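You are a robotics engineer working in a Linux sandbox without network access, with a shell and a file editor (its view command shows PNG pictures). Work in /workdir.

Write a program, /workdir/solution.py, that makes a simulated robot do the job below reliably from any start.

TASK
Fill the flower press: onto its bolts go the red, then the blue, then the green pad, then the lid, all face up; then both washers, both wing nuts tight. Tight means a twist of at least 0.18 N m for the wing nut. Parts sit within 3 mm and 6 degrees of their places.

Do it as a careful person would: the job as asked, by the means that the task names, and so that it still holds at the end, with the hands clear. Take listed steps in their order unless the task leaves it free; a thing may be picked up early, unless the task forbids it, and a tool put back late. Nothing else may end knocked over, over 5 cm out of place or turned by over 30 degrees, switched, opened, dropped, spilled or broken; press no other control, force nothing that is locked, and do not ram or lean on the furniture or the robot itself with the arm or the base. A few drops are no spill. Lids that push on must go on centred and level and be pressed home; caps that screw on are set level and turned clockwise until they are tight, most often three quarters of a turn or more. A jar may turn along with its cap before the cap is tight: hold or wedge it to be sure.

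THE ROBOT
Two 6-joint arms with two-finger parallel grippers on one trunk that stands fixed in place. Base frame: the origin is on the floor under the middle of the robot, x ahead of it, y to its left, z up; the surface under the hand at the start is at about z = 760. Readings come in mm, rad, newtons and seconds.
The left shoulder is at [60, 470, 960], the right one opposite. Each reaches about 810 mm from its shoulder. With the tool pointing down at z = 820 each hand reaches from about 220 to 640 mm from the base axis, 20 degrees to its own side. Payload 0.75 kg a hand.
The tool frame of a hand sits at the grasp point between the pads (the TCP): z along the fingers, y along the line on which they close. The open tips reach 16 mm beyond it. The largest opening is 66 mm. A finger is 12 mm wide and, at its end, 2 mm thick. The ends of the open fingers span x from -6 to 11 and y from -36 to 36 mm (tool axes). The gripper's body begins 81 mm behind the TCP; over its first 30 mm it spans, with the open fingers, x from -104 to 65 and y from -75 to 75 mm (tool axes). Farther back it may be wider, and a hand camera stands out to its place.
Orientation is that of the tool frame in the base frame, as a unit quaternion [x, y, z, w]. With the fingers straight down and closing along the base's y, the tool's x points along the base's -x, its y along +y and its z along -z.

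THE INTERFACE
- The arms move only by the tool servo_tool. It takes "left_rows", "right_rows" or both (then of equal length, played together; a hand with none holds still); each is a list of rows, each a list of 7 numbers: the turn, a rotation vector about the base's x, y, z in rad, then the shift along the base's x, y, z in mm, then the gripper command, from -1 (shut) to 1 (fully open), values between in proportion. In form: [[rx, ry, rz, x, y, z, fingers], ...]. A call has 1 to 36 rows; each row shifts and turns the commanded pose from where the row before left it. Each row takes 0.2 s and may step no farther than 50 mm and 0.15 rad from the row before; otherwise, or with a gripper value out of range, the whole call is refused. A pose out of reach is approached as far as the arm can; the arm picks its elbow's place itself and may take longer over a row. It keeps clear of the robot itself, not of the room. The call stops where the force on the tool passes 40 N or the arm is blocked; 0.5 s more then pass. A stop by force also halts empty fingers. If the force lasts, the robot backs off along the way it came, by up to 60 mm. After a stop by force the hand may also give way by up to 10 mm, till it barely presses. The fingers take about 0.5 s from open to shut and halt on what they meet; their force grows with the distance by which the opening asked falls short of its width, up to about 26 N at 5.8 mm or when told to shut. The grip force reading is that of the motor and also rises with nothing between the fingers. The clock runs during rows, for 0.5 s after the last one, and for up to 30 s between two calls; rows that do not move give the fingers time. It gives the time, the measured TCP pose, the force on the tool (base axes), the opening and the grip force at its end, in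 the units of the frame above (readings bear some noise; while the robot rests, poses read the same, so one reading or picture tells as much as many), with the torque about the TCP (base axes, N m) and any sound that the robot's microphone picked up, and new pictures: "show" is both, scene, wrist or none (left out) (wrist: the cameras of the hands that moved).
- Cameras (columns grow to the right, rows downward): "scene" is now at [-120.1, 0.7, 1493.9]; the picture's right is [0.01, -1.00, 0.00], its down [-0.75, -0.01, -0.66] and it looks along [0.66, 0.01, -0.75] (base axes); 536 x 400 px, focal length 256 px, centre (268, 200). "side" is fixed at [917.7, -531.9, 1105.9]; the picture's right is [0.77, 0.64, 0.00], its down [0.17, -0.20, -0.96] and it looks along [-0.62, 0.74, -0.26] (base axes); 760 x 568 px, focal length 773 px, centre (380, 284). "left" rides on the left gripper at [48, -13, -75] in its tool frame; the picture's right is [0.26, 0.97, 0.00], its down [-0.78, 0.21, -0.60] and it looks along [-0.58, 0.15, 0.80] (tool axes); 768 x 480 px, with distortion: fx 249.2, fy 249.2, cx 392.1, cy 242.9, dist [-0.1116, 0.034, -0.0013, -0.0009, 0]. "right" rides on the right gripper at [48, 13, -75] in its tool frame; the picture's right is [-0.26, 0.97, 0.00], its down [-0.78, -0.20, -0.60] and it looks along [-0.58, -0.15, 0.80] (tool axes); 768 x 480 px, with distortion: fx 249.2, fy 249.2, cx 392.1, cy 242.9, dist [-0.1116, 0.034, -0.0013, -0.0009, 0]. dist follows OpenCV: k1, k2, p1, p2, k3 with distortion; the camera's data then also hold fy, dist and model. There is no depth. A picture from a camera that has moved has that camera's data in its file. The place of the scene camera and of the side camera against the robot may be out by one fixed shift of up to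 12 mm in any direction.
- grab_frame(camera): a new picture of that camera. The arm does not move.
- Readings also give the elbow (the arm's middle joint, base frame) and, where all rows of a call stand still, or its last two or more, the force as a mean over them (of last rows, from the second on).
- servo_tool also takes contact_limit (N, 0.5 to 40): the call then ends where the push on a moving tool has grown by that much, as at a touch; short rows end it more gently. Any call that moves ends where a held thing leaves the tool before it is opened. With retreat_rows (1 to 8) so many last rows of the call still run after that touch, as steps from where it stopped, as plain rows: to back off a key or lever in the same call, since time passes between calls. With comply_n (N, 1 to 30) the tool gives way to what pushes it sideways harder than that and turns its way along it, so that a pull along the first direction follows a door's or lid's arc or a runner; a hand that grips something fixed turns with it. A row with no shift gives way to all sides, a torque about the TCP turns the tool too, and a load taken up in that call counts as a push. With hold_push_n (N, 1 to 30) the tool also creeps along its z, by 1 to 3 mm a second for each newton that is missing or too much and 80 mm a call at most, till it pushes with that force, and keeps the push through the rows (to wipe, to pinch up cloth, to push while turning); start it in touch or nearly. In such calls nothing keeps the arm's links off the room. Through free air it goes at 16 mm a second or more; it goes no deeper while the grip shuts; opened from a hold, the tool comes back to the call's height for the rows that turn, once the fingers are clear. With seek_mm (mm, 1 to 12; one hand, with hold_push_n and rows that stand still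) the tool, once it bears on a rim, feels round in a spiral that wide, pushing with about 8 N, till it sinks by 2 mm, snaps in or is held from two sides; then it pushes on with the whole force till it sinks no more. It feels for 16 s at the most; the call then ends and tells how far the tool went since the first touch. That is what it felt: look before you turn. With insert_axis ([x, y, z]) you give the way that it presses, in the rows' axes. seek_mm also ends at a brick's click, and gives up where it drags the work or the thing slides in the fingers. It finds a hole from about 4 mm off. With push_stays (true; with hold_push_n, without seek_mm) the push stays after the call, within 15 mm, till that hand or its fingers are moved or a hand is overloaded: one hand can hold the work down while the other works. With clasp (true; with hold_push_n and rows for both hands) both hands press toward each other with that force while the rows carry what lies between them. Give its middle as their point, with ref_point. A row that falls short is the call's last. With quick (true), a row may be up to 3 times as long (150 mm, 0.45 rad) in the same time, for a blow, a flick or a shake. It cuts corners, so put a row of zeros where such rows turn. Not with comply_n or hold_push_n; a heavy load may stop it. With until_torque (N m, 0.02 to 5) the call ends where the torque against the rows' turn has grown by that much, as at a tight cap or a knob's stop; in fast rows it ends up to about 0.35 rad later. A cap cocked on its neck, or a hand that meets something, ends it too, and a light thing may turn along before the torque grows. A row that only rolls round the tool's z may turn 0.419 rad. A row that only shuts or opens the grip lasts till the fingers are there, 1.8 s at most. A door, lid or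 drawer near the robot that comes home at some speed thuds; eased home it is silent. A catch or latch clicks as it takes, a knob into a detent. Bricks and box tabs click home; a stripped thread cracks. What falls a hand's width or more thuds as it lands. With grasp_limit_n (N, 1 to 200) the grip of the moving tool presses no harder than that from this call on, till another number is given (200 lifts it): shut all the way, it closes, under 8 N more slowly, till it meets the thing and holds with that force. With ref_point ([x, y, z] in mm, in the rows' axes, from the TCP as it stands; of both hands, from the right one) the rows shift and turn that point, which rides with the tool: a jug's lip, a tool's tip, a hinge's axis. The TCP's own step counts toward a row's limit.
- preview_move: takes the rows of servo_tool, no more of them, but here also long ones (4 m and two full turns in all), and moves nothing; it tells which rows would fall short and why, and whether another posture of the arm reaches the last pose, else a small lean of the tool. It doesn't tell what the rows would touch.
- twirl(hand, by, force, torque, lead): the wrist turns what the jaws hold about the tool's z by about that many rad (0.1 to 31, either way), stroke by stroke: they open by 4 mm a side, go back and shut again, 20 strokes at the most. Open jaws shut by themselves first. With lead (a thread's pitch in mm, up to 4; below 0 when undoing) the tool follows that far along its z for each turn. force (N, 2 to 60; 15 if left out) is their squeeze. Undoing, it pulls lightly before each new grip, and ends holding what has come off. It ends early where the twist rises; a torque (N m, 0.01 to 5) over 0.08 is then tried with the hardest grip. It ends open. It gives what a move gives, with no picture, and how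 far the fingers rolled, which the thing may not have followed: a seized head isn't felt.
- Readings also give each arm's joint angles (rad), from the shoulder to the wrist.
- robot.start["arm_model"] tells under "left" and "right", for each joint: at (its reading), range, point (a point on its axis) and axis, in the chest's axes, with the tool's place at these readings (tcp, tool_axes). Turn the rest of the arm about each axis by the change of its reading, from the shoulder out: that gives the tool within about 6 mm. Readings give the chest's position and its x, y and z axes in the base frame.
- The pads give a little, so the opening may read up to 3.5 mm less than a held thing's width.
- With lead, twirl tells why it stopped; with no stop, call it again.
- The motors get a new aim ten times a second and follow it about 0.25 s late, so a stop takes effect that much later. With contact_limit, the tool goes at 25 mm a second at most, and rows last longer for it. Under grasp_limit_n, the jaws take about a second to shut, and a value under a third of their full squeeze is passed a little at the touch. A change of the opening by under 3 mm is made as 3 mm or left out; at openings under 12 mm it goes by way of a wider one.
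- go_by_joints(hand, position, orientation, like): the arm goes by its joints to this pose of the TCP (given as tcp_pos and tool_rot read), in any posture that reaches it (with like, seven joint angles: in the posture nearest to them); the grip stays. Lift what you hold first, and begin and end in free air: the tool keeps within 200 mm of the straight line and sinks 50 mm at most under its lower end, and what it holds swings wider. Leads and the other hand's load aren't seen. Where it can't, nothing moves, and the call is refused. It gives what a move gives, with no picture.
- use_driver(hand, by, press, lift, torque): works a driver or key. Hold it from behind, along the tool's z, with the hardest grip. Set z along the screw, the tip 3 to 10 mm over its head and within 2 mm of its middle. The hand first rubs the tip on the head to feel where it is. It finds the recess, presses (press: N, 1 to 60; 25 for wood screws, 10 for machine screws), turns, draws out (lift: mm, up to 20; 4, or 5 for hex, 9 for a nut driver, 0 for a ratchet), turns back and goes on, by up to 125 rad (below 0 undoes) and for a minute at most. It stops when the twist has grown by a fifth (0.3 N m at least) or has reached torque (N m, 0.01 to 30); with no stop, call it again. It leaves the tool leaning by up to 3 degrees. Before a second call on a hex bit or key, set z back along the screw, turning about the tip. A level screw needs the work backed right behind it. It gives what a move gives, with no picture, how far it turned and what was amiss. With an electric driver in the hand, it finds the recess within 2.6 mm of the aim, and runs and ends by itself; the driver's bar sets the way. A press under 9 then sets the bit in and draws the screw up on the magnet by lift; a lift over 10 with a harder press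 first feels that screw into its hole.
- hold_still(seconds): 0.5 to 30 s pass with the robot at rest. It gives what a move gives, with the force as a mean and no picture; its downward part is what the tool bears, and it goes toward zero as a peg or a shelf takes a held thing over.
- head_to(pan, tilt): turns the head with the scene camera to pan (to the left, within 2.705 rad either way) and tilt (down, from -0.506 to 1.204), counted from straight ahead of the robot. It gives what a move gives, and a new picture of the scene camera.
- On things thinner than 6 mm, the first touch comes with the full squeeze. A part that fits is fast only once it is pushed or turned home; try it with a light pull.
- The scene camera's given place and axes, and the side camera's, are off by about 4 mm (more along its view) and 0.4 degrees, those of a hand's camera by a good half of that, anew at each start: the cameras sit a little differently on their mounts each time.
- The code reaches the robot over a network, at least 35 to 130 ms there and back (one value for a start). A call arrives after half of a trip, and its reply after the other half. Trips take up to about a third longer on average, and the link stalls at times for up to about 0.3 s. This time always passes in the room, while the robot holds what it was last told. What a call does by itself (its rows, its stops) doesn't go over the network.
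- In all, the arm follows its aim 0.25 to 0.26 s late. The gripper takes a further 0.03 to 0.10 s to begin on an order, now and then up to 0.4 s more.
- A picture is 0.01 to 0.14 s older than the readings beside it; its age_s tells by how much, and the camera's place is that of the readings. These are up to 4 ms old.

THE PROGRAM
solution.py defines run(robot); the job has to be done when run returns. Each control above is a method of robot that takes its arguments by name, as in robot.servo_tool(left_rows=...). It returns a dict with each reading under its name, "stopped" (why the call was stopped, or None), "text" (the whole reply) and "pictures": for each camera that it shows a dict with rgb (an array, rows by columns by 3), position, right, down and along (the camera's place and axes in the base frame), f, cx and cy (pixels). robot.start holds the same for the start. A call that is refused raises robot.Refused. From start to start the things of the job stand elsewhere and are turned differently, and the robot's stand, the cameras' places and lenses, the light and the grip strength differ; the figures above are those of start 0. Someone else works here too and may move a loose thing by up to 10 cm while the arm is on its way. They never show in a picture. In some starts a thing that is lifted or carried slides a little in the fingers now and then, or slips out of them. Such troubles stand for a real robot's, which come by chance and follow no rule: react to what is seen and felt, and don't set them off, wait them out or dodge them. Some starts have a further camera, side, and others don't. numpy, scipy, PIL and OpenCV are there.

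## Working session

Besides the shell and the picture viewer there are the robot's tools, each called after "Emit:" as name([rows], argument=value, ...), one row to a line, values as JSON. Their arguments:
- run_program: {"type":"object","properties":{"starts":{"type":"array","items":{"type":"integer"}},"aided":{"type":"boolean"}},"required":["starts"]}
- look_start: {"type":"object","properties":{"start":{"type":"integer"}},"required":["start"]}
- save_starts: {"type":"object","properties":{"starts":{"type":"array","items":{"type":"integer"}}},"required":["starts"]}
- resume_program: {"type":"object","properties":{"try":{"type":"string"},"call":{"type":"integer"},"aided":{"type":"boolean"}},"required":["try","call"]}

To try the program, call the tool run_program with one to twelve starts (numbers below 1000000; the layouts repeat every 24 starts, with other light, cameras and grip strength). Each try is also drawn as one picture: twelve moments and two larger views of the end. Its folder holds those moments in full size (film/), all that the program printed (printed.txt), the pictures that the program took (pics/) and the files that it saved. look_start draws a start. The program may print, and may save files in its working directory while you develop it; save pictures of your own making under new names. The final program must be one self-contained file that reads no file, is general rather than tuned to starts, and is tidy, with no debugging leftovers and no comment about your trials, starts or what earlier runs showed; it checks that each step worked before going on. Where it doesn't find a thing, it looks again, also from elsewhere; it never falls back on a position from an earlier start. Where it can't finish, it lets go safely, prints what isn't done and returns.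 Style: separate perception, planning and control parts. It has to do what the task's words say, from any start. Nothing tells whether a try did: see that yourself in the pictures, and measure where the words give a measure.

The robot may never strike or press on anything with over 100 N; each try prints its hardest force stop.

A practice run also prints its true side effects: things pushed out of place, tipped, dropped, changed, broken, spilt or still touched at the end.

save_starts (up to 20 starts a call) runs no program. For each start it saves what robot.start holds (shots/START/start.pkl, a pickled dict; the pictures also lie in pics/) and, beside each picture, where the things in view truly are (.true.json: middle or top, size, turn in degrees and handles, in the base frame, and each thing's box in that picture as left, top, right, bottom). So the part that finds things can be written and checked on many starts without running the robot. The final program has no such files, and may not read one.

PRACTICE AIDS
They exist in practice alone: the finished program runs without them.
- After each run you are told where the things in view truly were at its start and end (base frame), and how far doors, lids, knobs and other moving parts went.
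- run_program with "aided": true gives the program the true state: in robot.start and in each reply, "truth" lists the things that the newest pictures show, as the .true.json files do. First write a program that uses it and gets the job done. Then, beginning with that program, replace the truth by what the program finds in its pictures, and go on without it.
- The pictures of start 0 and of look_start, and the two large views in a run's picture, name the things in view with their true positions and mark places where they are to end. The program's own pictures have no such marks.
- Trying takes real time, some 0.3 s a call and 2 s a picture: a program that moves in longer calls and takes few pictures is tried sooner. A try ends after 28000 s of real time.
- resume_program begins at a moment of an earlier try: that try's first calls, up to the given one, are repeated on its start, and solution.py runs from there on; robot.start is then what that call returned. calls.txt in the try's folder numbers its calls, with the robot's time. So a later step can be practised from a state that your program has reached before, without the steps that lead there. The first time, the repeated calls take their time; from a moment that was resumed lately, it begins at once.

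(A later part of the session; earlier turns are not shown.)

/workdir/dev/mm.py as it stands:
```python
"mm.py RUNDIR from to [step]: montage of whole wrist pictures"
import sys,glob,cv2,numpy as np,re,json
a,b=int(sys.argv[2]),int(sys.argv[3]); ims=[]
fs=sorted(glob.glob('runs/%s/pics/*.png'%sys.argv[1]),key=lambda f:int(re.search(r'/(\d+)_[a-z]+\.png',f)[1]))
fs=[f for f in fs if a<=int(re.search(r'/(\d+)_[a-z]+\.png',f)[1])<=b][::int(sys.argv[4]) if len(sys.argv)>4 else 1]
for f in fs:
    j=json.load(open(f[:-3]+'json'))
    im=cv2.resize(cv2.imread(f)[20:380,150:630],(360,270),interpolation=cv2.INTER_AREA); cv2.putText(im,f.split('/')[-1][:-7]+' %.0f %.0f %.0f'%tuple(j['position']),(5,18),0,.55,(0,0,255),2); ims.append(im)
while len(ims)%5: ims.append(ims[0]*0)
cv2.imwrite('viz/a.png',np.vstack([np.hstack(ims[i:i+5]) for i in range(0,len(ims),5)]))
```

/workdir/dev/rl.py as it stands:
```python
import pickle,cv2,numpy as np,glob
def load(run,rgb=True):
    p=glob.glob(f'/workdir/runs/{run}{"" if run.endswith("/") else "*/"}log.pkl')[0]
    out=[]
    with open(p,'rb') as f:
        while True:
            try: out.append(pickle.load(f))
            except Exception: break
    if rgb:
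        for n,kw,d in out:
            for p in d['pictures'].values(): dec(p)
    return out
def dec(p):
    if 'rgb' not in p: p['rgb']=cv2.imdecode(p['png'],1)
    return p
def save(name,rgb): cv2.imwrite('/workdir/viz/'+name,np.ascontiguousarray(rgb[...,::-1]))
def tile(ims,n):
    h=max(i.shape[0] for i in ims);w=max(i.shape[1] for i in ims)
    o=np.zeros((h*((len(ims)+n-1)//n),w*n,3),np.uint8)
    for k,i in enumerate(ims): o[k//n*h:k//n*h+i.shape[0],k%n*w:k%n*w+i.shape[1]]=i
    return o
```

Emit:
run_program(starts=[217,218,219,220,221,222,223,224,225,226,251,229], aided=false)

```text
start 217: the program ran to its end; ended at 1650 s after 842 calls; force stops 0; side effects: none; picture: runs/059_start217/film.png
truly, at the start (base frame, mm): flower press base middle [460.0, 101.0, 794.0], turned -90.0 degrees; poppy pad middle [293.0, -7.0, 777.0], turned -93.0 degrees; cornflower pad middle [383.0, 202.0, 777.0], turned -93.0 degrees; blotter pad middle [305.0, 207.0, 777.0], turned -93.0 degrees; flower press lid middle [370.0, -90.0, 777.0], turned -81.0 degrees; thick washer middle [479.0, 252.0, 763.0], turned -89.0 degrees; thick washer middle [453.0, -56.0, 763.0], turned -116.0 degrees; wing nut middle [488.0, 269.0, 766.0], turned 159.0 degrees; wing nut middle [465.0, -110.0, 766.0], turned -2.0 degrees; drying board middle [338.0, 98.0, 766.0], turned -93.0 degrees; sketchbook cover middle [699.0, -240.0, 762.0], turned to 180.0 degrees (shut 0.0, open 180.0)
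truly, at the end (base frame, mm): flower press base middle [459.0, 105.0, 794.0], turned -90.0 degrees; poppy pad middle [459.0, 106.0, 778.0], turned -90.0 degrees; cornflower pad middle [460.0, 105.0, 787.0], turned 90.0 degrees; blotter pad middle [459.0, 104.0, 796.0], turned 90.0 degrees; flower press lid middle [458.0, 105.0, 807.0], turned -90.0 degrees; thick washer middle [458.0, 180.0, 816.0], turned -165.0 degrees; thick washer middle [460.0, 32.0, 816.0], turned -144.0 degrees; wing nut middle [458.0, 179.0, 829.0], turned -50.0 degrees; wing nut middle [459.0, 31.0, 829.0], turned 163.0 degrees; round brush middle [564.0, -475.0, 775.0], turned 90.0 degrees; drying board middle [338.0, 98.0, 766.0], turned -93.0 degrees
truly, parts that move: sketchbook cover turns from 0 (shut) to 180 (open) degrees: 180 at the start, 180 to 180 on the way, 180 at the end; painted page turns from 0 (shut) to 180 (open) degrees: -0 at the start, -0 to -0 on the way, -0 at the end
Setback in 'put the right washer on': the washer is no longer where it was
The press is filled and both wing nuts are tight.

start 218: the program ran to its end; ended at 1762 s after 913 calls; force stops 0; side effects: none; picture: runs/059_start218/film.png
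truly, at the start (base frame, mm): flower press base middle [492.0, 62.0, 794.0], turned -90.0 degrees; poppy pad middle [338.0, -45.0, 777.0], turned -90.0 degrees; cornflower pad middle [416.0, 169.0, 777.0], turned -90.0 degrees; blotter pad middle [338.0, 169.0, 777.0], turned -90.0 degrees; flower press lid middle [496.0, -210.0, 766.0], turned -84.0 degrees; thick washer middle [521.0, 202.0, 763.0], turned -75.0 degrees; thick washer middle [426.0, -203.0, 763.0], turned 66.0 degrees; wing nut middle [666.0, 52.0, 766.0], turned -43.0 degrees; wing nut middle [516.0, -56.0, 766.0], turned -30.0 degrees; drying board middle [377.0, 62.0, 766.0], turned -90.0 degrees
truly, at the end (base frame, mm): flower press base middle [493.0, 65.0, 794.0], turned -91.0 degrees; poppy pad middle [493.0, 64.0, 778.0], turned -91.0 degrees; cornflower pad middle [493.0, 65.0, 787.0], turned 89.0 degrees; blotter pad middle [492.0, 65.0, 796.0], turned 89.0 degrees; flower press lid middle [493.0, 65.0, 807.0], turned -91.0 degrees; thick washer middle [494.0, 139.0, 816.0], turned -71.0 degrees; thick washer middle [493.0, -9.0, 816.0], turned 142.0 degrees; wing nut middle [494.0, 139.0, 829.0], turned -55.0 degrees; wing nut middle [493.0, -9.0, 829.0], turned -156.0 degrees; round brush middle [614.0, -525.0, 775.0], turned 90.0 degrees
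truly, parts that move: sketchbook cover turns from 0 (shut) to 180 (open) degrees: 180 at the start, 180 to 180 on the way, 180 at the end; painted page turns from 0 (shut) to 180 (open) degrees: -0 at the start, -0 to -0 on the way, -0 at the end
The press is filled and both wing nuts are tight.

start 219: the program ran to its end; ended at 1983 s after 1014 calls; force stops 0; side effects: none; picture: runs/059_start219/film.png
truly, at the start (base frame, mm): flower press base middle [442.0, 112.0, 794.0], turned -90.0 degrees; poppy pad middle [285.0, 7.0, 777.0], turned -91.0 degrees; cornflower pad middle [368.0, 219.0, 777.0], turned -91.0 degrees; blotter pad middle [290.0, 221.0, 777.0], turned -91.0 degrees; flower press lid middle [440.0, -62.0, 776.0], turned -180.0 degrees; thick washer middle [432.0, -25.0, 763.0], turned -101.0 degrees; wing nut middle [520.0, 60.0, 766.0], turned 85.0 degrees; wing nut middle [444.0, -130.0, 766.0], turned -64.0 degrees; drying board middle [327.0, 113.0, 766.0], turned -91.0 degrees
truly, at the end (base frame, mm): flower press base middle [442.0, 114.0, 794.0], turned -90.0 degrees; poppy pad middle [442.0, 114.0, 778.0], turned -90.0 degrees; cornflower pad middle [441.0, 114.0, 787.0], turned 90.0 degrees; blotter pad middle [441.0, 114.0, 796.0], turned 90.0 degrees; flower press lid middle [441.0, 114.0, 807.0], turned -90.0 degrees; thick washer middle [442.0, 188.0, 816.0], turned 111.0 degrees; wing nut middle [442.0, 188.0, 829.0], turned -50.0 degrees; wing nut middle [441.0, 40.0, 829.0], turned -120.0 degrees; round brush middle [564.0, -475.0, 775.0], turned 90.0 degrees; drying board middle [327.0, 113.0, 766.0], turned -91.0 degrees
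truly, parts that move: sketchbook cover turns from 0 (shut) to 180 (open) degrees: 180 at the start, 180 to 180 on the way, 180 at the end; painted page turns from 0 (shut) to 180 (open) degrees: -0 at the start, -0 to -0 on the way, -0 at the end; craft dryer switch slides from 0 (shut) to 12 (open) mm: 0 at the start, 0 to 0 on the way, 0 at the end
The press is filled and both wing nuts are tight.

start 220: the program ran to its end; ended at 1575 s after 797 calls; force stops 0; side effects: none; picture: runs/059_start220/film.png
truly, at the start (base frame, mm): flower press base middle [471.0, 91.0, 794.0], turned -79.0 degrees; poppy pad middle [286.0, -11.0, 777.0], turned -88.0 degrees; cornflower pad middle [358.0, 205.0, 777.0], turned -88.0 degrees; blotter pad middle [280.0, 203.0, 777.0], turned -88.0 degrees; flower press lid middle [364.0, -9.0, 779.0], turned -88.0 degrees; thick washer middle [445.0, 247.0, 763.0], turned -139.0 degrees; thick washer middle [452.0, -32.0, 763.0], turned -74.0 degrees; wing nut middle [559.0, 172.0, 766.0], turned -142.0 degrees; wing nut middle [462.0, -87.0, 766.0], turned -73.0 degrees; drying board middle [322.0, 97.0, 766.0], turned -88.0 degrees
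truly, at the end (base frame, mm): flower press base middle [474.0, 97.0, 794.0], turned -79.0 degrees; poppy pad middle [474.0, 96.0, 778.0], turned -79.0 degrees; cornflower pad middle [474.0, 96.0, 787.0], turned 101.0 degrees; blotter pad middle [474.0, 97.0, 796.0], turned 101.0 degrees; flower press lid middle [474.0, 96.0, 807.0], turned -79.0 degrees; thick washer middle [460.0, 169.0, 816.0], turned -146.0 degrees; thick washer middle [489.0, 25.0, 816.0], turned -102.0 degrees; wing nut middle [459.0, 169.0, 829.0], turned 146.0 degrees; wing nut middle [489.0, 24.0, 829.0], turned -130.0 degrees; round brush middle [564.0, -475.0, 775.0], turned 90.0 degrees; drying board middle [322.0, 97.0, 766.0], turned -88.0 degrees
truly, parts that move: sketchbook cover turns from 0 (shut) to 180 (open) degrees: 180 at the start, 180 to 180 on the way, 180 at the end; craft dryer switch slides from 0 (shut) to 12 (open) mm: 0 at the start, 0 to 0 on the way, 0 at the end; painted page turns from 0 (shut) to 180 (open) degrees: -0 at the start, -0 to -0 on the way, -0 at the end
Setback in 'slide the press back to its place': the press is no longer where it was
The press is filled and both wing nuts are tight.

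start 221: the program ran to its end; ended at 1866 s after 995 calls; force stops 0; side effects: none; picture: runs/059_start221/film.png
truly, at the start (base frame, mm): flower press base middle [522.0, 56.0, 794.0], turned -85.0 degrees; poppy pad middle [329.0, -37.0, 777.0], turned -91.0 degrees; cornflower pad middle [412.0, 175.0, 777.0], turned -91.0 degrees; blotter pad middle [334.0, 177.0, 777.0], turned -91.0 degrees; flower press lid middle [407.0, -39.0, 779.0], turned -91.0 degrees; thick washer middle [523.0, 195.0, 763.0], turned -70.0 degrees; thick washer middle [403.0, -183.0, 763.0], turned -102.0 degrees; wing nut middle [595.0, 251.0, 766.0], turned 141.0 degrees; wing nut middle [497.0, -137.0, 769.0], turned -14.0 degrees; drying board middle [371.0, 69.0, 766.0], turned -91.0 degrees
truly, at the end (base frame, mm): flower press base middle [520.0, 52.0, 794.0], turned -88.0 degrees; poppy pad middle [520.0, 53.0, 778.0], turned -88.0 degrees; cornflower pad middle [521.0, 51.0, 787.0], turned 92.0 degrees; blotter pad middle [520.0, 51.0, 796.0], turned 92.0 degrees; flower press lid middle [521.0, 51.0, 807.0], turned -88.0 degrees; thick washer middle [517.0, 126.0, 816.0], turned -80.0 degrees; thick washer middle [523.0, -21.0, 816.0], turned 86.0 degrees; wing nut middle [517.0, 126.0, 829.0], turned 128.0 degrees; wing nut middle [523.0, -22.0, 829.0], turned 44.0 degrees; round brush middle [614.0, -525.0, 775.0], turned 90.0 degrees; drying board middle [371.0, 69.0, 766.0], turned -91.0 degrees
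truly, parts that move: sketchbook cover turns from 0 (shut) to 180 (open) degrees: 180 at the start, 180 to 180 on the way, 180 at the end; painted page turns from 0 (shut) to 180 (open) degrees: -0 at the start, -0 to -0 on the way, -0 at the end; top art cabinet drawer slides from 0 (shut) to 415 (open) mm: 0 at the start, 0 to 0 on the way, 0 at the end
Setback in 'put the red pad on': the red pad sticks on the bolts
The press is filled and both wing nuts are tight.

start 222: the program ran to its end; ended at 1835 s after 917 calls; force stops 0; side effects: none; picture: runs/059_start222/film.png
truly, at the start (base frame, mm): flower press base middle [469.0, 64.0, 794.0], turned -109.0 degrees; poppy pad middle [283.0, -51.0, 777.0], turned -89.0 degrees; cornflower pad middle [358.0, 164.0, 777.0], turned -89.0 degrees; blotter pad middle [280.0, 163.0, 777.0], turned -89.0 degrees; flower press lid middle [361.0, -50.0, 779.0], turned -89.0 degrees; thick washer middle [431.0, 190.0, 763.0], turned 176.0 degrees; thick washer middle [429.0, -99.0, 763.0], turned -88.0 degrees; wing nut middle [475.0, 232.0, 766.0], turned -108.0 degrees; wing nut middle [424.0, -236.0, 766.0], turned 32.0 degrees; drying board middle [320.0, 56.0, 766.0], turned -89.0 degrees; sketch block middle [775.0, 140.0, 764.0], turned -95.0 degrees
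truly, at the end (base frame, mm): flower press base middle [471.0, 60.0, 794.0], turned -112.0 degrees; poppy pad middle [470.0, 60.0, 778.0], turned -112.0 degrees; cornflower pad middle [471.0, 60.0, 787.0], turned 69.0 degrees; blotter pad middle [470.0, 59.0, 796.0], turned 69.0 degrees; flower press lid middle [470.0, 60.0, 807.0], turned -111.0 degrees; thick washer middle [497.0, 129.0, 816.0], turned 167.0 degrees; thick washer middle [443.0, -8.0, 816.0], turned -70.0 degrees; wing nut middle [498.0, 129.0, 829.0], turned 45.0 degrees; wing nut middle [443.0, -8.0, 829.0], turned 56.0 degrees; round brush middle [564.0, -525.0, 775.0], turned 90.0 degrees
truly, parts that move: sketchbook cover turns from 0 (shut) to 180 (open) degrees: 180 at the start, 180 to 180 on the way, 180 at the end; painted page turns from 0 (shut) to 180 (open) degrees: -0 at the start, -0 to -0 on the way, -0 at the end
Setback in 'tighten the left wing nut': the wing nut has tipped in the fingers
The press is filled and both wing nuts are tight.

start 223: the program ran to its end; ended at 1611 s after 867 calls; force stops 0; side effects: none; picture: runs/059_start223/film.png
truly, at the start (base frame, mm): flower press base middle [518.0, 42.0, 794.0], turned -75.0 degrees; poppy pad middle [338.0, -45.0, 777.0], turned -90.0 degrees; cornflower pad middle [416.0, 169.0, 777.0], turned -90.0 degrees; blotter pad middle [338.0, 169.0, 777.0], turned -90.0 degrees; flower press lid middle [416.0, -45.0, 779.0], turned -90.0 degrees; thick washer middle [488.0, 189.0, 763.0], turned 77.0 degrees; thick washer middle [516.0, -155.0, 763.0], turned -161.0 degrees; wing nut middle [624.0, 199.0, 766.0], turned 67.0 degrees; wing nut middle [408.0, -205.0, 766.0], turned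 172.0 degrees; drying board middle [377.0, 62.0, 766.0], turned -90.0 degrees; sketchbook cover middle [749.0, -290.0, 762.0], turned to 180.0 degrees (shut 0.0, open 180.0); round brush middle [614.0, -525.0, 775.0], turned 90.0 degrees
truly, at the end (base frame, mm): flower press base middle [511.0, 42.0, 794.0], turned -77.0 degrees; poppy pad middle [511.0, 41.0, 778.0], turned -77.0 degrees; cornflower pad middle [510.0, 41.0, 787.0], turned 103.0 degrees; blotter pad middle [510.0, 41.0, 796.0], turned 103.0 degrees; flower press lid middle [511.0, 41.0, 807.0], turned -77.0 degrees; thick washer middle [494.0, 113.0, 816.0], turned 66.0 degrees; thick washer middle [528.0, -30.0, 816.0], turned -113.0 degrees; wing nut middle [494.0, 114.0, 829.0], turned 140.0 degrees; wing nut middle [528.0, -30.0, 829.0], turned 35.0 degrees; round brush middle [614.0, -525.0, 775.0], turned 90.0 degrees
truly, parts that move: sketchbook cover turns from 0 (shut) to 180 (open) degrees: 180 at the start, 180 to 180 on the way, 180 at the end; painted page turns from 0 (shut) to 180 (open) degrees: -0 at the start, -0 to -0 on the way, -0 at the end
Setback in 'stand the wing nuts up': stopped in row 8 (left hand): the held thing left the tool; the commanded pose is now the measured one
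The press is filled and both wing nuts are tight.

start 224: the program ran to its end; ended at 2238 s after 1117 calls; force stops 0; side effects: none; picture: runs/059_start224/film.png
truly, at the start (base frame, mm): flower press base middle [497.0, 56.0, 794.0], turned -92.0 degrees; poppy pad middle [335.0, -53.0, 777.0], turned -91.0 degrees; cornflower pad middle [417.0, 160.0, 777.0], turned -91.0 degrees; blotter pad middle [339.0, 161.0, 777.0], turned -91.0 degrees; flower press lid middle [418.0, -188.0, 773.0], turned 94.0 degrees; thick washer middle [493.0, 198.0, 763.0], turned 33.0 degrees; thick washer middle [489.0, -68.0, 763.0], turned -79.0 degrees; wing nut middle [598.0, 65.0, 766.0], turned -53.0 degrees; wing nut middle [521.0, -161.0, 769.0], turned -14.0 degrees; drying board middle [376.0, 54.0, 766.0], turned -91.0 degrees
truly, at the end (base frame, mm): flower press base middle [493.0, 59.0, 794.0], turned -92.0 degrees; poppy pad middle [493.0, 58.0, 778.0], turned -92.0 degrees; cornflower pad middle [493.0, 59.0, 787.0], turned -92.0 degrees; blotter pad middle [339.0, 161.0, 777.0], turned -91.0 degrees; flower press lid middle [418.0, -188.0, 773.0], turned 94.0 degrees; thick washer middle [493.0, 198.0, 763.0], turned 33.0 degrees; thick washer middle [489.0, -68.0, 763.0], turned -79.0 degrees; wing nut middle [598.0, 65.0, 766.0], turned -53.0 degrees; wing nut middle [521.0, -161.0, 769.0], turned -14.0 degrees; round brush middle [614.0, -525.0, 775.0], turned 90.0 degrees
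truly, parts that move: sketchbook cover turns from 0 (shut) to 180 (open) degrees: 180 at the start, 180 to 180 on the way, 180 at the end; painted page turns from 0 (shut) to 180 (open) degrees: -0 at the start, -0 to -0 on the way, -0 at the end
Setback in 'find the parts': the views don't agree
Setback in 'find the parts': the views don't agree
Setback in 'put the green pad on': the green pad is no longer where it was
Setback in 'put the green pad on': the green pad is not in sight
Setback in 'put the green pad on': the green pad is not in sight
Setback in 'put the green pad on': the green pad is not in sight
Setback in 'put the green pad on': the green pad is not in sight
Setback in 'put the green pad on': the green pad is not in sight
Setback in 'put the green pad on': the green pad is not in sight
Setback in 'put the green pad on': the green pad is not in sight
Setback in 'put the green pad on': the green pad is not in sight
Setback in 'put the green pad on': the green pad is not in sight
Not done: put the green pad on; put the lid on; find both washers; put the left washer on; put the right washer on; find both wing nuts; stand the wing nuts up; tighten the right wing nut; tighten the left wing nut; slide the press back to its place

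start 225: the program ran to its end; ended at 1647 s after 802 calls; force stops 0; side effects: none; picture: runs/059_start225/film.png
truly, at the start (base frame, mm): flower press base middle [456.0, 81.0, 794.0], turned 88.0 degrees; poppy pad middle [281.0, 1.0, 777.0], turned -91.0 degrees; cornflower pad middle [363.0, 214.0, 777.0], turned -91.0 degrees; blotter pad middle [285.0, 215.0, 777.0], turned -91.0 degrees; flower press lid middle [359.0, 0.0, 779.0], turned -91.0 degrees; thick washer middle [459.0, 249.0, 763.0], turned 152.0 degrees; thick washer middle [425.0, -47.0, 763.0], turned -117.0 degrees; wing nut middle [519.0, 107.0, 766.0], turned 105.0 degrees; wing nut middle [444.0, -117.0, 766.0], turned 26.0 degrees; drying board middle [322.0, 107.0, 766.0], turned -91.0 degrees
truly, at the end (base frame, mm): flower press base middle [458.0, 77.0, 794.0], turned 87.0 degrees; poppy pad middle [458.0, 76.0, 778.0], turned -93.0 degrees; cornflower pad middle [457.0, 76.0, 787.0], turned 87.0 degrees; blotter pad middle [458.0, 76.0, 796.0], turned 87.0 degrees; flower press lid middle [457.0, 77.0, 807.0], turned -93.0 degrees; thick washer middle [461.0, 150.0, 816.0], turned 134.0 degrees; thick washer middle [455.0, 3.0, 816.0], turned -145.0 degrees; wing nut middle [462.0, 151.0, 829.0], turned -52.0 degrees; wing nut middle [454.0, 3.0, 829.0], turned -135.0 degrees; round brush middle [564.0, -475.0, 775.0], turned 90.0 degrees; drying board middle [322.0, 107.0, 766.0], turned -91.0 degrees
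truly, parts that move: sketchbook cover turns from 0 (shut) to 180 (open) degrees: 180 at the start, 180 to 180 on the way, 180 at the end; painted page turns from 0 (shut) to 180 (open) degrees: -0 at the start, -0 to -0 on the way, -0 at the end
The press is filled and both wing nuts are tight.

start 226: the program ran to its end; ended at 1612 s after 863 calls; force stops 0; side effects: none; picture: runs/059_start226/film.png
truly, at the start (base frame, mm): flower press base middle [511.0, 24.0, 794.0], turned -90.0 degrees; poppy pad middle [341.0, -34.0, 777.0], turned -88.0 degrees; cornflower pad middle [410.0, 183.0, 777.0], turned -88.0 degrees; blotter pad middle [332.0, 180.0, 777.0], turned -88.0 degrees; flower press lid middle [419.0, -31.0, 779.0], turned -88.0 degrees; thick washer middle [524.0, 159.0, 763.0], turned -84.0 degrees; thick washer middle [338.0, -169.0, 763.0], turned -156.0 degrees; wing nut middle [589.0, 252.0, 766.0], turned 108.0 degrees; wing nut middle [484.0, -170.0, 766.0], turned 26.0 degrees; drying board middle [375.0, 75.0, 766.0], turned -88.0 degrees
truly, at the end (base frame, mm): flower press base middle [511.0, 25.0, 794.0], turned -89.0 degrees; poppy pad middle [511.0, 24.0, 778.0], turned -89.0 degrees; cornflower pad middle [512.0, 24.0, 787.0], turned 91.0 degrees; blotter pad middle [511.0, 24.0, 796.0], turned 91.0 degrees; flower press lid middle [511.0, 24.0, 807.0], turned -88.0 degrees; thick washer middle [510.0, 99.0, 816.0], turned -113.0 degrees; thick washer middle [513.0, -49.0, 816.0], turned 100.0 degrees; wing nut middle [510.0, 99.0, 829.0], turned -28.0 degrees; wing nut middle [512.0, -49.0, 829.0], turned -151.0 degrees; round brush middle [614.0, -525.0, 775.0], turned 90.0 degrees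; drying board middle [376.0, 75.0, 766.0], turned -88.0 degrees
truly, parts that move: sketchbook cover turns from 0 (shut) to 180 (open) degrees: 180 at the start, 180 to 180 on the way, 180 at the end; painted page turns from 0 (shut) to 180 (open) degrees: -0 at the start, -0 to -0 on the way, -0 at the end; top art cabinet drawer slides from 0 (shut) to 415 (open) mm: 0 at the start, 0 to 0 on the way, 0 at the end
Setback in 'put the right washer on': the washer is no longer where it was
The press is filled and both wing nuts are tight.

start 251: the program ran to its end; ended at 1931 s after 1012 calls; force stops 0; side effects: none; picture: runs/059_start251/film.png
truly, at the start (base frame, mm): flower press base middle [491.0, 126.0, 794.0], turned -88.0 degrees; poppy pad middle [338.0, 5.0, 777.0], turned -90.0 degrees; cornflower pad middle [416.0, 219.0, 777.0], turned -90.0 degrees; blotter pad middle [338.0, 219.0, 777.0], turned -90.0 degrees; flower press lid middle [416.0, 5.0, 779.0], turned -90.0 degrees; thick washer middle [502.0, 257.0, 763.0], turned -91.0 degrees; thick washer middle [430.0, -197.0, 763.0], turned -153.0 degrees; wing nut middle [593.0, 193.0, 766.0], turned 82.0 degrees; wing nut middle [497.0, -67.0, 766.0], turned -140.0 degrees; drying board middle [377.0, 112.0, 766.0], turned -90.0 degrees; sketchbook cover middle [749.0, -240.0, 762.0], turned to 180.0 degrees (shut 0.0, open 180.0)
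truly, at the end (base frame, mm): flower press base middle [485.0, 125.0, 794.0], turned -89.0 degrees; poppy pad middle [485.0, 124.0, 778.0], turned -89.0 degrees; cornflower pad middle [485.0, 124.0, 787.0], turned 91.0 degrees; blotter pad middle [486.0, 125.0, 796.0], turned 92.0 degrees; flower press lid middle [485.0, 125.0, 807.0], turned -88.0 degrees; thick washer middle [483.0, 199.0, 816.0], turned -51.0 degrees; thick washer middle [487.0, 52.0, 816.0], turned 146.0 degrees; wing nut middle [483.0, 199.0, 829.0], turned -52.0 degrees; wing nut middle [487.0, 51.0, 829.0], turned 34.0 degrees; drying board middle [377.0, 112.0, 766.0], turned -90.0 degrees; round brush middle [614.0, -475.0, 775.0], turned 90.0 degrees
truly, parts that move: sketchbook cover turns from 0 (shut) to 180 (open) degrees: 180 at the start, 180 to 180 on the way, 180 at the end; painted page turns from 0 (shut) to 180 (open) degrees: -0 at the start, -0 to -0 on the way, -0 at the end
Setback in 'tighten the right wing nut': the fingers missed the nut's hub
Setback in 'tighten the left wing nut': the fingers missed the nut's hub
The press is filled and both wing nuts are tight.

start 229: the program ran to its end; ended at 1748 s after 917 calls; force stops 0; side effects: none; picture: runs/059_start229/film.png
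truly, at the start (base frame, mm): flower press base middle [500.0, 61.0, 794.0], turned -95.0 degrees; poppy pad middle [332.0, -35.0, 777.0], turned -92.0 degrees; cornflower pad middle [418.0, 176.0, 777.0], turned -92.0 degrees; blotter pad middle [340.0, 179.0, 777.0], turned -92.0 degrees; flower press lid middle [410.0, -38.0, 779.0], turned -92.0 degrees; thick washer middle [482.0, -67.0, 763.0], turned 120.0 degrees; thick washer middle [492.0, -136.0, 763.0], turned -100.0 degrees; wing nut middle [635.0, 189.0, 766.0], turned -13.0 degrees; wing nut middle [486.0, -174.0, 766.0], turned 8.0 degrees; drying board middle [375.0, 71.0, 766.0], turned -92.0 degrees
truly, at the end (base frame, mm): flower press base middle [499.0, 61.0, 794.0], turned -96.0 degrees; poppy pad middle [499.0, 60.0, 778.0], turned -96.0 degrees; cornflower pad middle [499.0, 60.0, 787.0], turned 84.0 degrees; blotter pad middle [500.0, 60.0, 796.0], turned 84.0 degrees; flower press lid middle [500.0, 60.0, 807.0], turned -96.0 degrees; thick washer middle [507.0, 134.0, 816.0], turned 145.0 degrees; thick washer middle [492.0, -12.0, 816.0], turned -155.0 degrees; wing nut middle [507.0, 135.0, 829.0], turned -50.0 degrees; wing nut middle [491.0, -12.0, 829.0], turned -148.0 degrees; round brush middle [614.0, -525.0, 775.0], turned 90.0 degrees; drying board middle [375.0, 71.0, 766.0], turned -92.0 degrees
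truly, parts that move: sketchbook cover turns from 0 (shut) to 180 (open) degrees: 180 at the start, 180 to 180 on the way, 180 at the end; painted page turns from 0 (shut) to 180 (open) degrees: -0 at the start, -0 to -0 on the way, -0 at the end
The press is filled and both wing nuts are tight.
```

```bash
cd /workdir && cp dev/solution_059.py solution.py; cut -c1-190 runs/059_start224/trace.txt | head -90; cat dev/play.py
```

```text
   0     0 == find the parts cpu 1
   0     0 survey 0
   1     1  reset_aim -> right False
   3     6  reset_aim -> left False
  71   145 !! Setback in 'find the parts': the views don't agree
  71   145 survey 1
 139   294 !! Setback in 'find the parts': the views don't agree
 139   294 survey 2
 207   443  print_share -> wood 0.10
 207   443  print_share -> wood 0.05
 207   443  print_share -> wood 0.12
 207   443  print_share -> wood 0.14
 207   443  _accept -> lid False 0.77 (418.3 -190.7 767.3 y93.4 t4.6)
 207   443  print_share -> wood 0.00
 207   443  print_share -> wood 0.00
 207   443  print_share -> wood 0.00
 207   443  _accept -> lid False 0.42 (207.8 -170.7 779.2 y91.0 t174.0)
 207   443  _accept -> lid False 0.00 None
 207   443  inspect lid [ 418.19 -191.65  779.23]
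 217   495   print_share -> wood 0.14
 217   495   print_share -> wood 0.14
 217   495   print_share -> wood 0.11
 217   495   _accept -> lid True 0.78 (418.8 -190.8 766.1 y93.2 t4.2)
 217   495  _accept -> washer False 0.69 (490.7 -71.0 760.0 y0.0 t0.0)
 217   495  _accept -> washer False 0.49 (496.4 195.9 760.0 y0.0 t0.0)
 217   495  _accept -> washer False 0.49 (496.7 196.4 760.0 y0.0 t0.0)
 217   495  _accept -> washer False 0.00 None
 217   495  _accept -> washer False 0.00 None
 217   495  inspect washer [490.72 -70.99 766.99]
 226   518   _accept -> washer True 0.80 (490.4 -71.0 760.0 y0.0 t0.0)
 226   518  _accept -> washer False 0.49 (496.4 195.9 760.0 y0.0 t0.0)
 226   518  _accept -> washer False 0.49 (496.7 196.4 760.0 y0.0 t0.0)
 226   518  _accept -> washer False 0.00 None
 226   518  _accept -> washer False 0.00 None
 226   518  _accept -> washer False 0.00 None
 226   518  inspect washer [493. 189. 767.]
 236   545   _accept -> washer False 0.52 (495.8 195.4 760.0 y0.0 t0.0)
 245   561   _close_views -> LOW 3
 245   561   _accept -> washer True 0.65 (495.9 195.6 760.0 y-0.0 t0.0)
 245   561  _accept -> wing nut True 0.56 (521.9 -164.4 760.0 y166.3 t0.1)
 245   561  _accept -> wing nut True 0.59 (607.7 66.7 766.5 y-53.4 t90.5)
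 245   561 survey -> 
      press (499.1 52.8 759.9 y88.0 t0.0) True
      lid (418.8 -190.8 766.1 y93.2 t4.2) True
      red pad (336.0 -54.9 773.1 y88.5 t0.2) True
      blue pad (419.6 157.3 773.1 y88.5 t0.1) True
      green pad (419.6 157.3 772.9 y88.5 t0.0) True
      washer (490.4 -71.0 760.0 y0.0 t0.0) True
      washer (495.9 195.6 760.0 y-0.0 t0.0) True
      wing nut (521.9 -164.4 760.0 y166.3 t0.1) True
      wing nut (607.7 66.7 766.5 y-53.4 t90.5) True
      [ 0.18  0.04 -0.39  0.36 -2.03  1.92] [-4.97 -0.06 -1.39]
      [-0.19 -0.14 -0.32 -0.71  1.1   1.35] [-0.89  0.32 -2.66]
 245   561 == put the red pad on cpu 121
 245   561 pick left red pad (336.0 -54.9 773.1 y88.5 t0.2) stacking_grips c0.7 lean 15/15 goal (499.1 52.8 773.9 y88.0 t0.0)
 250   582  _follow -> red pad Slab 0.89 n193 d[ 0.33  0.45 -0.36 -0.06  0.1  -0.1 ]
 253   586  _follow -> red pad Slab 0.87 n196 d[-0.02  0.26  0.15 -0.05  0.3  -0.06]
 256   591  _lower_around -> miss [ 0.46 -0.13 -0.04 -0.08  0.38 -0.07]
 257   592  shut_on -> True 48.8
 261   601 held_pose -> [-0.81  0.06 -0.35  0.55 -0.17 -0.32] False
 261   601 _follow -> press Press None
 261   601 _follow -> press Bolt 0.85 n37 d[-0.14  0.09  0.   -0.01 -0.02  0.04]
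 261   601 _follow -> press Bolt 0.73 n29 d[-0.47  0.    0.    0.01  0.13 -0.23]
 264   607 held_pose -> [-0.82  0.11 -0.24  0.34 -0.21 -0.25] False
 264   607 _follow -> press Press None
 264   607 _follow -> press Bolt 0.80 n51 d[ 0.26  0.01 -0.05  0.15 -0.09 -0.06]
 264   607 _follow -> press Bolt 0.85 n35 d[-0.22 -0.3   0.66 -0.05 -0.09 -0.1 ]
 272   624 _touch_down -> landing [-0.57 -0.22 -0.29] miss [ 3.27 -1.28  9.3   0.27 -0.62  0.25]
 274   625 held_pose -> [-0.84  0.07 -0.17  0.81 -0.13 -0.38] False
 274   625 _depths_on -> [9.62 9.07]
 274   625 _depths_on -> [9.62 9.07]
 277   629 held_pose -> [-0.83  0.06 -0.22  0.69 -0.14 -0.36] False
 277   629 _depths_on -> [18.45 17.74]
 277   629 _sinks_on -> True
 278   633 let_go (496.6 55.0 779.3 y87.5 t1.1)
 282   639 _follow -> red pad Slab 0.88 n182 d[-1.38 -0.19  0.23 -0.02  0.21 -0.18]
 282   639 inspect red pad [495.28  54.79 783.08]
 292   655  print_share -> red 0.62
 292   655  print_share -> red 0.64
 292   655  print_share -> red 0.64
 292   655  _accept -> red pad True 0.83 (495.3 54.9 774.2 y87.4 t0.3)
 292   655 == put the blue pad on cpu 124
 292   655 inspect press [499.01  52.9  782.88]
 301   669  _accept -> press True 0.75 (495.5 55.3 760.0 y87.3 t0.3)
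 301   669 pick left blue pad (419.6 157.3 773.1 y88.5 t0.1) stacking_grips c0.8 lean 10/10 goal (495.4 55.3 783.0 y87.3 t0.3)
 306   679  _follow -> blue pad Slab 0.92 n202 d[-0.05  0.12 -0.05 -0.03  0.04 -0.03]
 309   683  _follow -> blue pad Slab 0.89 n203 d[-0.05 -0.06  0.01 -0.06  0.07 -0.04]
 313   689  _lower_around -> miss [-0.13  0.22 -0.52  0.12 -0.3   0.31]
 314   690  shut_on -> True 48.8
 318   699 held_pose -> [-0.48  0.08 -0.28  0.54  0.    0.05] False
"exec this with RUN set: loads the run's own solution; play(upto) replays it"
import sys,time; sys.path.insert(0,'/workdir/dev')
from rl import *
import os; os.chdir('/tmp')
exec(compile(open(f'/workdir/runs/{RUN}/solution.py').read(),f'/workdir/runs/{RUN}/solution.py','exec'))
_s=open('/workdir/dev/core.py').read(); exec(_s[_s.index('def draw'):_s.index('def calibrated')]); exec(_s[_s.index('TN='):_s.index('def toest')])
class Stop(BaseException): pass
class Playback:
    class Refused(Exception): pass
    def __init__(s,upto):
        s.L=load(RUN+'/',False); s.start=s.L[0][2]; s.n=1; s.upto=upto; s.truth=None
        for p in s.start['pictures'].values(): dec(p)
    def __getattr__(s,name):
        def g(**kw):
            if s.n>min(s.upto,len(s.L)-1): raise Stop
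            n,k,d=s.L[s.n]; assert n==name,(s.n,n,name); s.n+=1
            if 'refused' in d: raise s.Refused(d['refused'])
            if d.get('truth'): s.truth=d['truth']
            return {**d,'pictures':{c:dec(dict(p)) for c,p in d['pictures'].items()}}
        return g
_ji=Job.__init__
def _j(s,r):
    global job; job=s; _ji(s,r)
Job.__init__=_j
def play(upto=1e9,quiet=True):
    global PB,_say
    if quiet: _say=lambda *a:None
    PB=Playback(upto)
    try: run(PB)
    except Stop: pass
```

```bash
cd /workdir && python3 dev/mm.py 059_start224 0 48
```

```text
(no output)
```

View /workdir/viz/a.png

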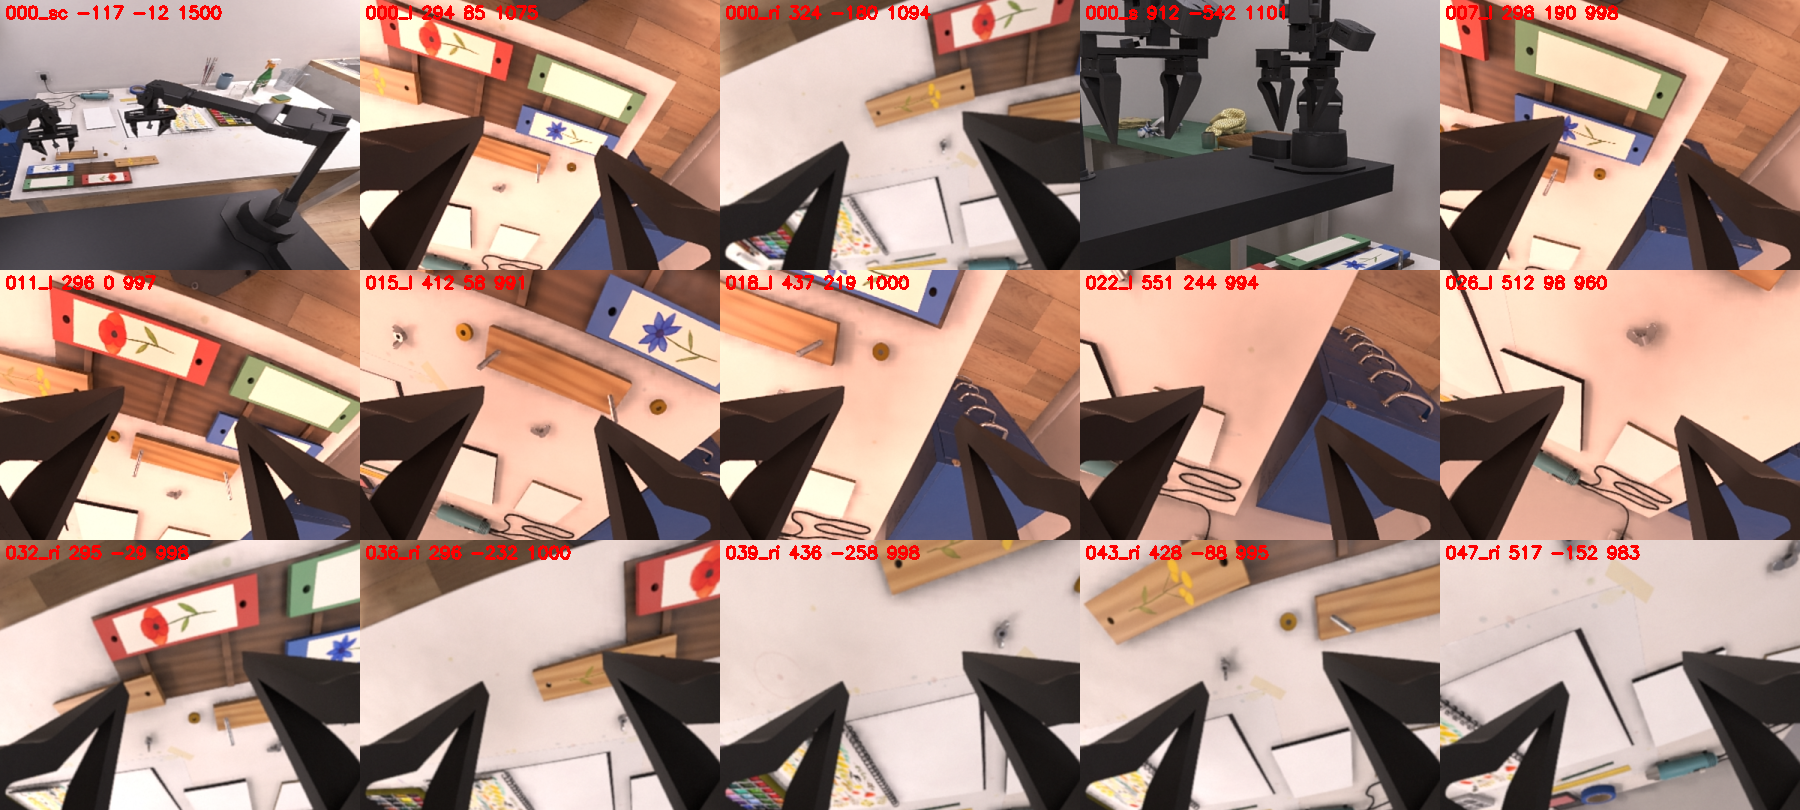

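```bash
cd /workdir && sed -n 1,175p src/30_pictures.py; cat dev/rl.py
```

```text
# ======================================================================================
# Perception 2: pictures
# ======================================================================================

class HandCamera:
    """The lens of a hand's camera, its place on the tool, and what the fingers hide from it."""

    def __init__(self, start, side):
        self.side, picture = side, start["pictures"][side]
        self.rows, self.columns = picture["rgb"].shape[:2]
        self.focal = np.array([picture["f"], picture["fy"]])
        self.centre = np.array([picture["cx"], picture["cy"]]) - 0.5
        self.distortion = picture["dist"][:4]
        axes = Rotation.from_matrix(np.array([picture["right"], picture["down"], picture["along"]]).T)
        tool = pose(start[side + "_tcp_pos"], Rotation.from_quat(start[side + "_tool_rot"]).as_matrix())
        self.mount = invert(tool) @ pose(picture["position"], axes.as_matrix())

    def project(self, points):
        x, y = (points[:, :2] / np.maximum(points[:, 2:], 1.0)).T
        k1, k2, p1, p2 = self.distortion
        r = x * x + y * y
        gain = 1 + k1 * r + k2 * r * r
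        bent = np.stack([x * gain + 2 * p1 * x * y + p2 * (r + 2 * x * x),
                         y * gain + p1 * (r + 2 * y * y) + 2 * p2 * x * y], 1)
        return np.clip(bent * self.focal + self.centre, -5000, 5000)

    def clear_pixels(self, opening):
        """Mask of the pixels that look past the fingers."""
        mask = np.zeros((self.rows, self.columns), np.uint8)
        mask[3:-3, 3:-3] = 1
        if opening is None:
            return mask.astype(bool)
        swollen = FINGER_CUTS + np.outer([1, 2, 3, 3], [0, 1, -1, 1]) + [0.7, 0, 0, 0]
        cuts = np.concatenate([np.linspace(a, b, 6) for a, b in zip(swollen, swollen[1:])])
        for side, i in itertools.product((-1, 1), range(len(cuts) - 1)):
            corners = apply(invert(self.mount), finger_corners(cuts[i:i + 2], opening, side))
            points = np.concatenate([corners * share + corner * (1 - share) for corner in corners for share in (0.25, 0.5)])
            points = points[np.hypot(points[:, 0], points[:, 1]) < 3 * points[:, 2]]
            if len(points) > 2:
                cv2.fillConvexPoly(mask, cv2.convexHull(self.project(points).round().astype(np.int32)), 0)
        return mask.astype(bool)

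    def sees(self, place, points, clear, blockers):
        """Which points it sees from the pose `place`, through the clear pixels and past the (shape, pose) pairs."""
        ahead = apply(invert(place), points)
        column, row = self.project(ahead).round().astype(int).T
        seen = (ahead[:, 2] > 25) & clear[np.clip(row, 0, self.rows - 1), np.clip(column, 0, self.columns - 1)]
        for shape, T in blockers:
            back = invert(T)
            eye, local = apply(back, place[:3, 3]), apply(back, points)
            near = seen & (np.linalg.norm(np.cross(unit(local - eye), eye), axis=1) < shape.size)
            if near.any():
                seen[near] = ~shape.hides(eye, local[near])
        return seen


def sample(image, pixels, interpolation=cv2.INTER_LINEAR):
    grid = np.asarray(pixels, np.float32)
    values = cv2.remap(image, grid if grid.ndim == 3 else grid[:, None], None, interpolation,
                       borderMode=cv2.BORDER_REPLICATE)
    return values if grid.ndim == 3 else values[:, 0]


# Hue and its spread in degrees; least saturation, brightness and product of the two.
COLOURS = {"red": (2, 7, 0.45, 0.5, 0), "blue": (222, 12, 0.45, 0.5, 0), "green": (139, 18, 0.2, 0.45, 0),
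           "wood": (31, 5, 0.3, 0.42, 0.22), "sprig": (50, 6, 0.42, 0.4, 0), "brass": (47, 9, 0.56, 0.3, 0)}


def likeness(colour, rgb):
    """How well (0 to 1) pixels match a colour; the table's white is (1, 1, 1)."""
    hue, saturation, value = cv2.cvtColor(rgb.reshape(1, -1, 3).astype(np.float32), cv2.COLOR_RGB2HSV)[0].T
    if colour in ("steel", "paper"):
        match = ramp(saturation, 0.32, 0.2)
    else:
        middle, width, least_saturation, least_value, least_chroma = COLOURS[colour]
        match = (ramp(np.abs(wrap(hue - middle, 360)), width + 4, width) * ramp(saturation - least_saturation, -0.08, 0)
                 * ramp(value - least_value, -0.1, 0) * ramp(saturation * value - least_chroma, -0.04, 0))
    return match.reshape(rgb.shape[:-1])


def crowded(edges):
    """Which points have another edge so close beside them that the picture can't tell the two apart."""
    i, j = cKDTree(edges.pixel).query_pairs(6.0, output_type="ndarray").T
    beside = (np.abs(((edges.pixel[i] - edges.pixel[j]) * edges.across[i]).sum(1)) < 2.5) \
        & (np.abs((edges.along[i] * edges.along[j]).sum(1)) > 0.93) \
        & (np.linalg.norm(np.cross(edges.point[i] - edges.point[j], unit(edges.tangent[i])), axis=1) > 2)
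    return np.isin(np.arange(len(edges.pixel)), [i[beside], j[beside]])


class View:
    """One picture of a hand's camera. `pose` is the best guess of where the camera was,
    and `in_the_way` holds shape and pose of the other hand and of what this one carried."""

    def __init__(self, raw, camera, q, opening, in_the_way=()):
        self.raw, self.camera, self.side, self.q, self.pose = raw, camera, camera.side, q, None
        self.clear, self.in_the_way = camera.clear_pixels(opening), list(in_the_way)
        shown = self.rgb[self.clear][::7]
        pale = shown[np.argsort(shown.min(1))[-len(shown) // 4:]]
        self.white = np.median(pale, 0)
        self.grain = max(float(np.median(np.linalg.norm(np.diff(self.tones, axis=1), axis=2)[self.clear[:, 1:]])), 1.0)

    @functools.lru_cache(maxsize=4)
    def _smoothed(self):
        rgb = cv2.GaussianBlur(self.raw.astype(np.float32), (0, 0), 0.6)
        return rgb, cv2.cvtColor(rgb, cv2.COLOR_RGB2YCrCb) * np.float32([1, 1.4, 1.4])

    @property
    def rgb(self):
        return self._smoothed()[0]

    @property
    def tones(self):
        return self._smoothed()[1]

    @property
    def eye(self):
        return self.pose[:3, 3]

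    def pixels(self, points):
        return self.camera.project(apply(invert(self.pose), points))

    def sees(self, points, blockers=()):
        return self.camera.sees(self.pose, points, self.clear, blockers)

    def colour_share(self, shape, T, blockers=()):
        """How much of the shape's face has its colour. What is seen at a flat angle shines and doesn't count."""
        points = apply(T, shape.face)
        points = points[self.sees(points, blockers) & (unit(self.eye - points)[:, 2] > 0.5)]
        if len(points) < 6:
            return 0.5
        return float(likeness(shape.colour, sample(self.rgb, self.pixels(points)) / self.white).mean())

    def print_share(self, slab, T, blockers):
        """How much of a slab's top shows its print, or None if the top isn't well in view."""
        points = apply(T, slab.field)
        seen = self.sees(points, blockers) & (unit(self.eye - points) @ T[:3, 2] > 0.3)
        if seen.mean() < 0.6:
            return None
        return float(likeness(slab.print_colour, sample(self.rgb, self.pixels(points[seen])) / self.white).mean())

    def expected_edges(self, shape, T, blockers=()):
        """The shape's outline at pose T, with its pixels and how they move across the edge as T is nudged."""
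        edges = shape.outline(apply(invert(T), self.eye))
        edges.select(self.sees(apply(T, edges.point), blockers))
        points = apply(T, edges.point)
        edges.pixel = self.pixels(points)
        slope = np.stack([self.pixels(points + 0.01 * axis) - edges.pixel for axis in np.eye(3)], 2) / 0.01
        along, out = (np.einsum("nij,nj->ni", slope, v @ T[:3, :3].T) for v in (edges.tangent, edges.outward))
        edges.along = unit(along)
        across = edges.along[:, ::-1] * [1, -1]
        edges.across = across * np.where((across * out).sum(1) < 0, -1, 1)[:, None]
        edges.weight = edges.weight * np.minimum(np.linalg.norm(along, axis=1) / 3, 1)
        edges.weight *= np.where(crowded(edges), np.where(np.isin(edges.part, ("crease", "hole")), 0.0, 0.5), 1.0)
        shift = np.einsum("nij,ni->nj", slope, edges.across)
        edges.jacobian = np.hstack([shift, np.cross(points - T[:3, 3], shift)])
        return edges

    def nearest_edges(self, edges, reach):
        """For each expected edge point: how many pixels outward the picture has an edge, and how clear it is (0 to 1)."""
        steps = np.arange(-reach - 1.5, reach + 1.51, 0.25)
        middle = edges.pixel[:, None] + steps[None, :, None] * edges.across[:, None]
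        lanes = [sample(self.tones, middle + side * edges.along[:, None], cv2.INTER_CUBIC) for side in (-0.7, 0, 0.7)]
        profile = sum(lanes) / 3
        rise = (profile[:, 4:] - profile[:, :-4])[:, 4:-4]
        strength = np.linalg.norm(rise, axis=2) * (edges.polarity[:, None] * rise[..., 0] >= 0)
        sideways = np.linalg.norm(lanes[2] - lanes[0], axis=2)[:, 6:-6] / 1.4
        clearness = strength ** 2 / (strength ** 2 + 4 * sideways ** 2 + (1.5 * self.grain) ** 2)
        peak = (strength[:, 1:-1] > strength[:, :-2]) & (strength[:, 1:-1] >= strength[:, 2:])
        merit = peak * (clearness * np.sqrt(strength) * np.exp(-0.5 * (steps[6:-6] / (0.6 * reach)) ** 2))[:, 1:-1]
        i, j = np.arange(len(merit)), merit.argmax(1) + 1
        before, at, after = strength[i, j - 1], strength[i, j], strength[i, j + 1]
        offset = steps[j + 6] + 0.25 * np.clip((before - after) / (2 * np.minimum(before - 2 * at + after, -1e-6)), -0.5, 0.5)
        inner, outer = profile[i, j, 0], profile[i, j + 12, 0]
        glare = 0.45 * (inner - outer) / (inner + outer + 1)        # the bright side of an edge spreads
import pickle,cv2,numpy as np,glob
def load(run,rgb=True):
    p=glob.glob(f'/workdir/runs/{run}{"" if run.endswith("/") else "*/"}log.pkl')[0]
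    out=[]
    with open(p,'rb') as f:
        while True:
            try: out.append(pickle.load(f))
            except Exception: break
    if rgb:
        for n,kw,d in out:
            for p in d['pictures'].values(): dec(p)
    return out
def dec(p):
    if 'rgb' not in p: p['rgb']=cv2.imdecode(p['png'],1)
    return p
def save(name,rgb): cv2.imwrite('/workdir/viz/'+name,np.ascontiguousarray(rgb[...,::-1]))
def tile(ims,n):
    h=max(i.shape[0] for i in ims);w=max(i.shape[1] for i in ims)
    o=np.zeros((h*((len(ims)+n-1)//n),w*n,3),np.uint8)
    for k,i in enumerate(ims): o[k//n*h:k//n*h+i.shape[0],k%n*w:k%n*w+i.shape[1]]=i
    return o
```

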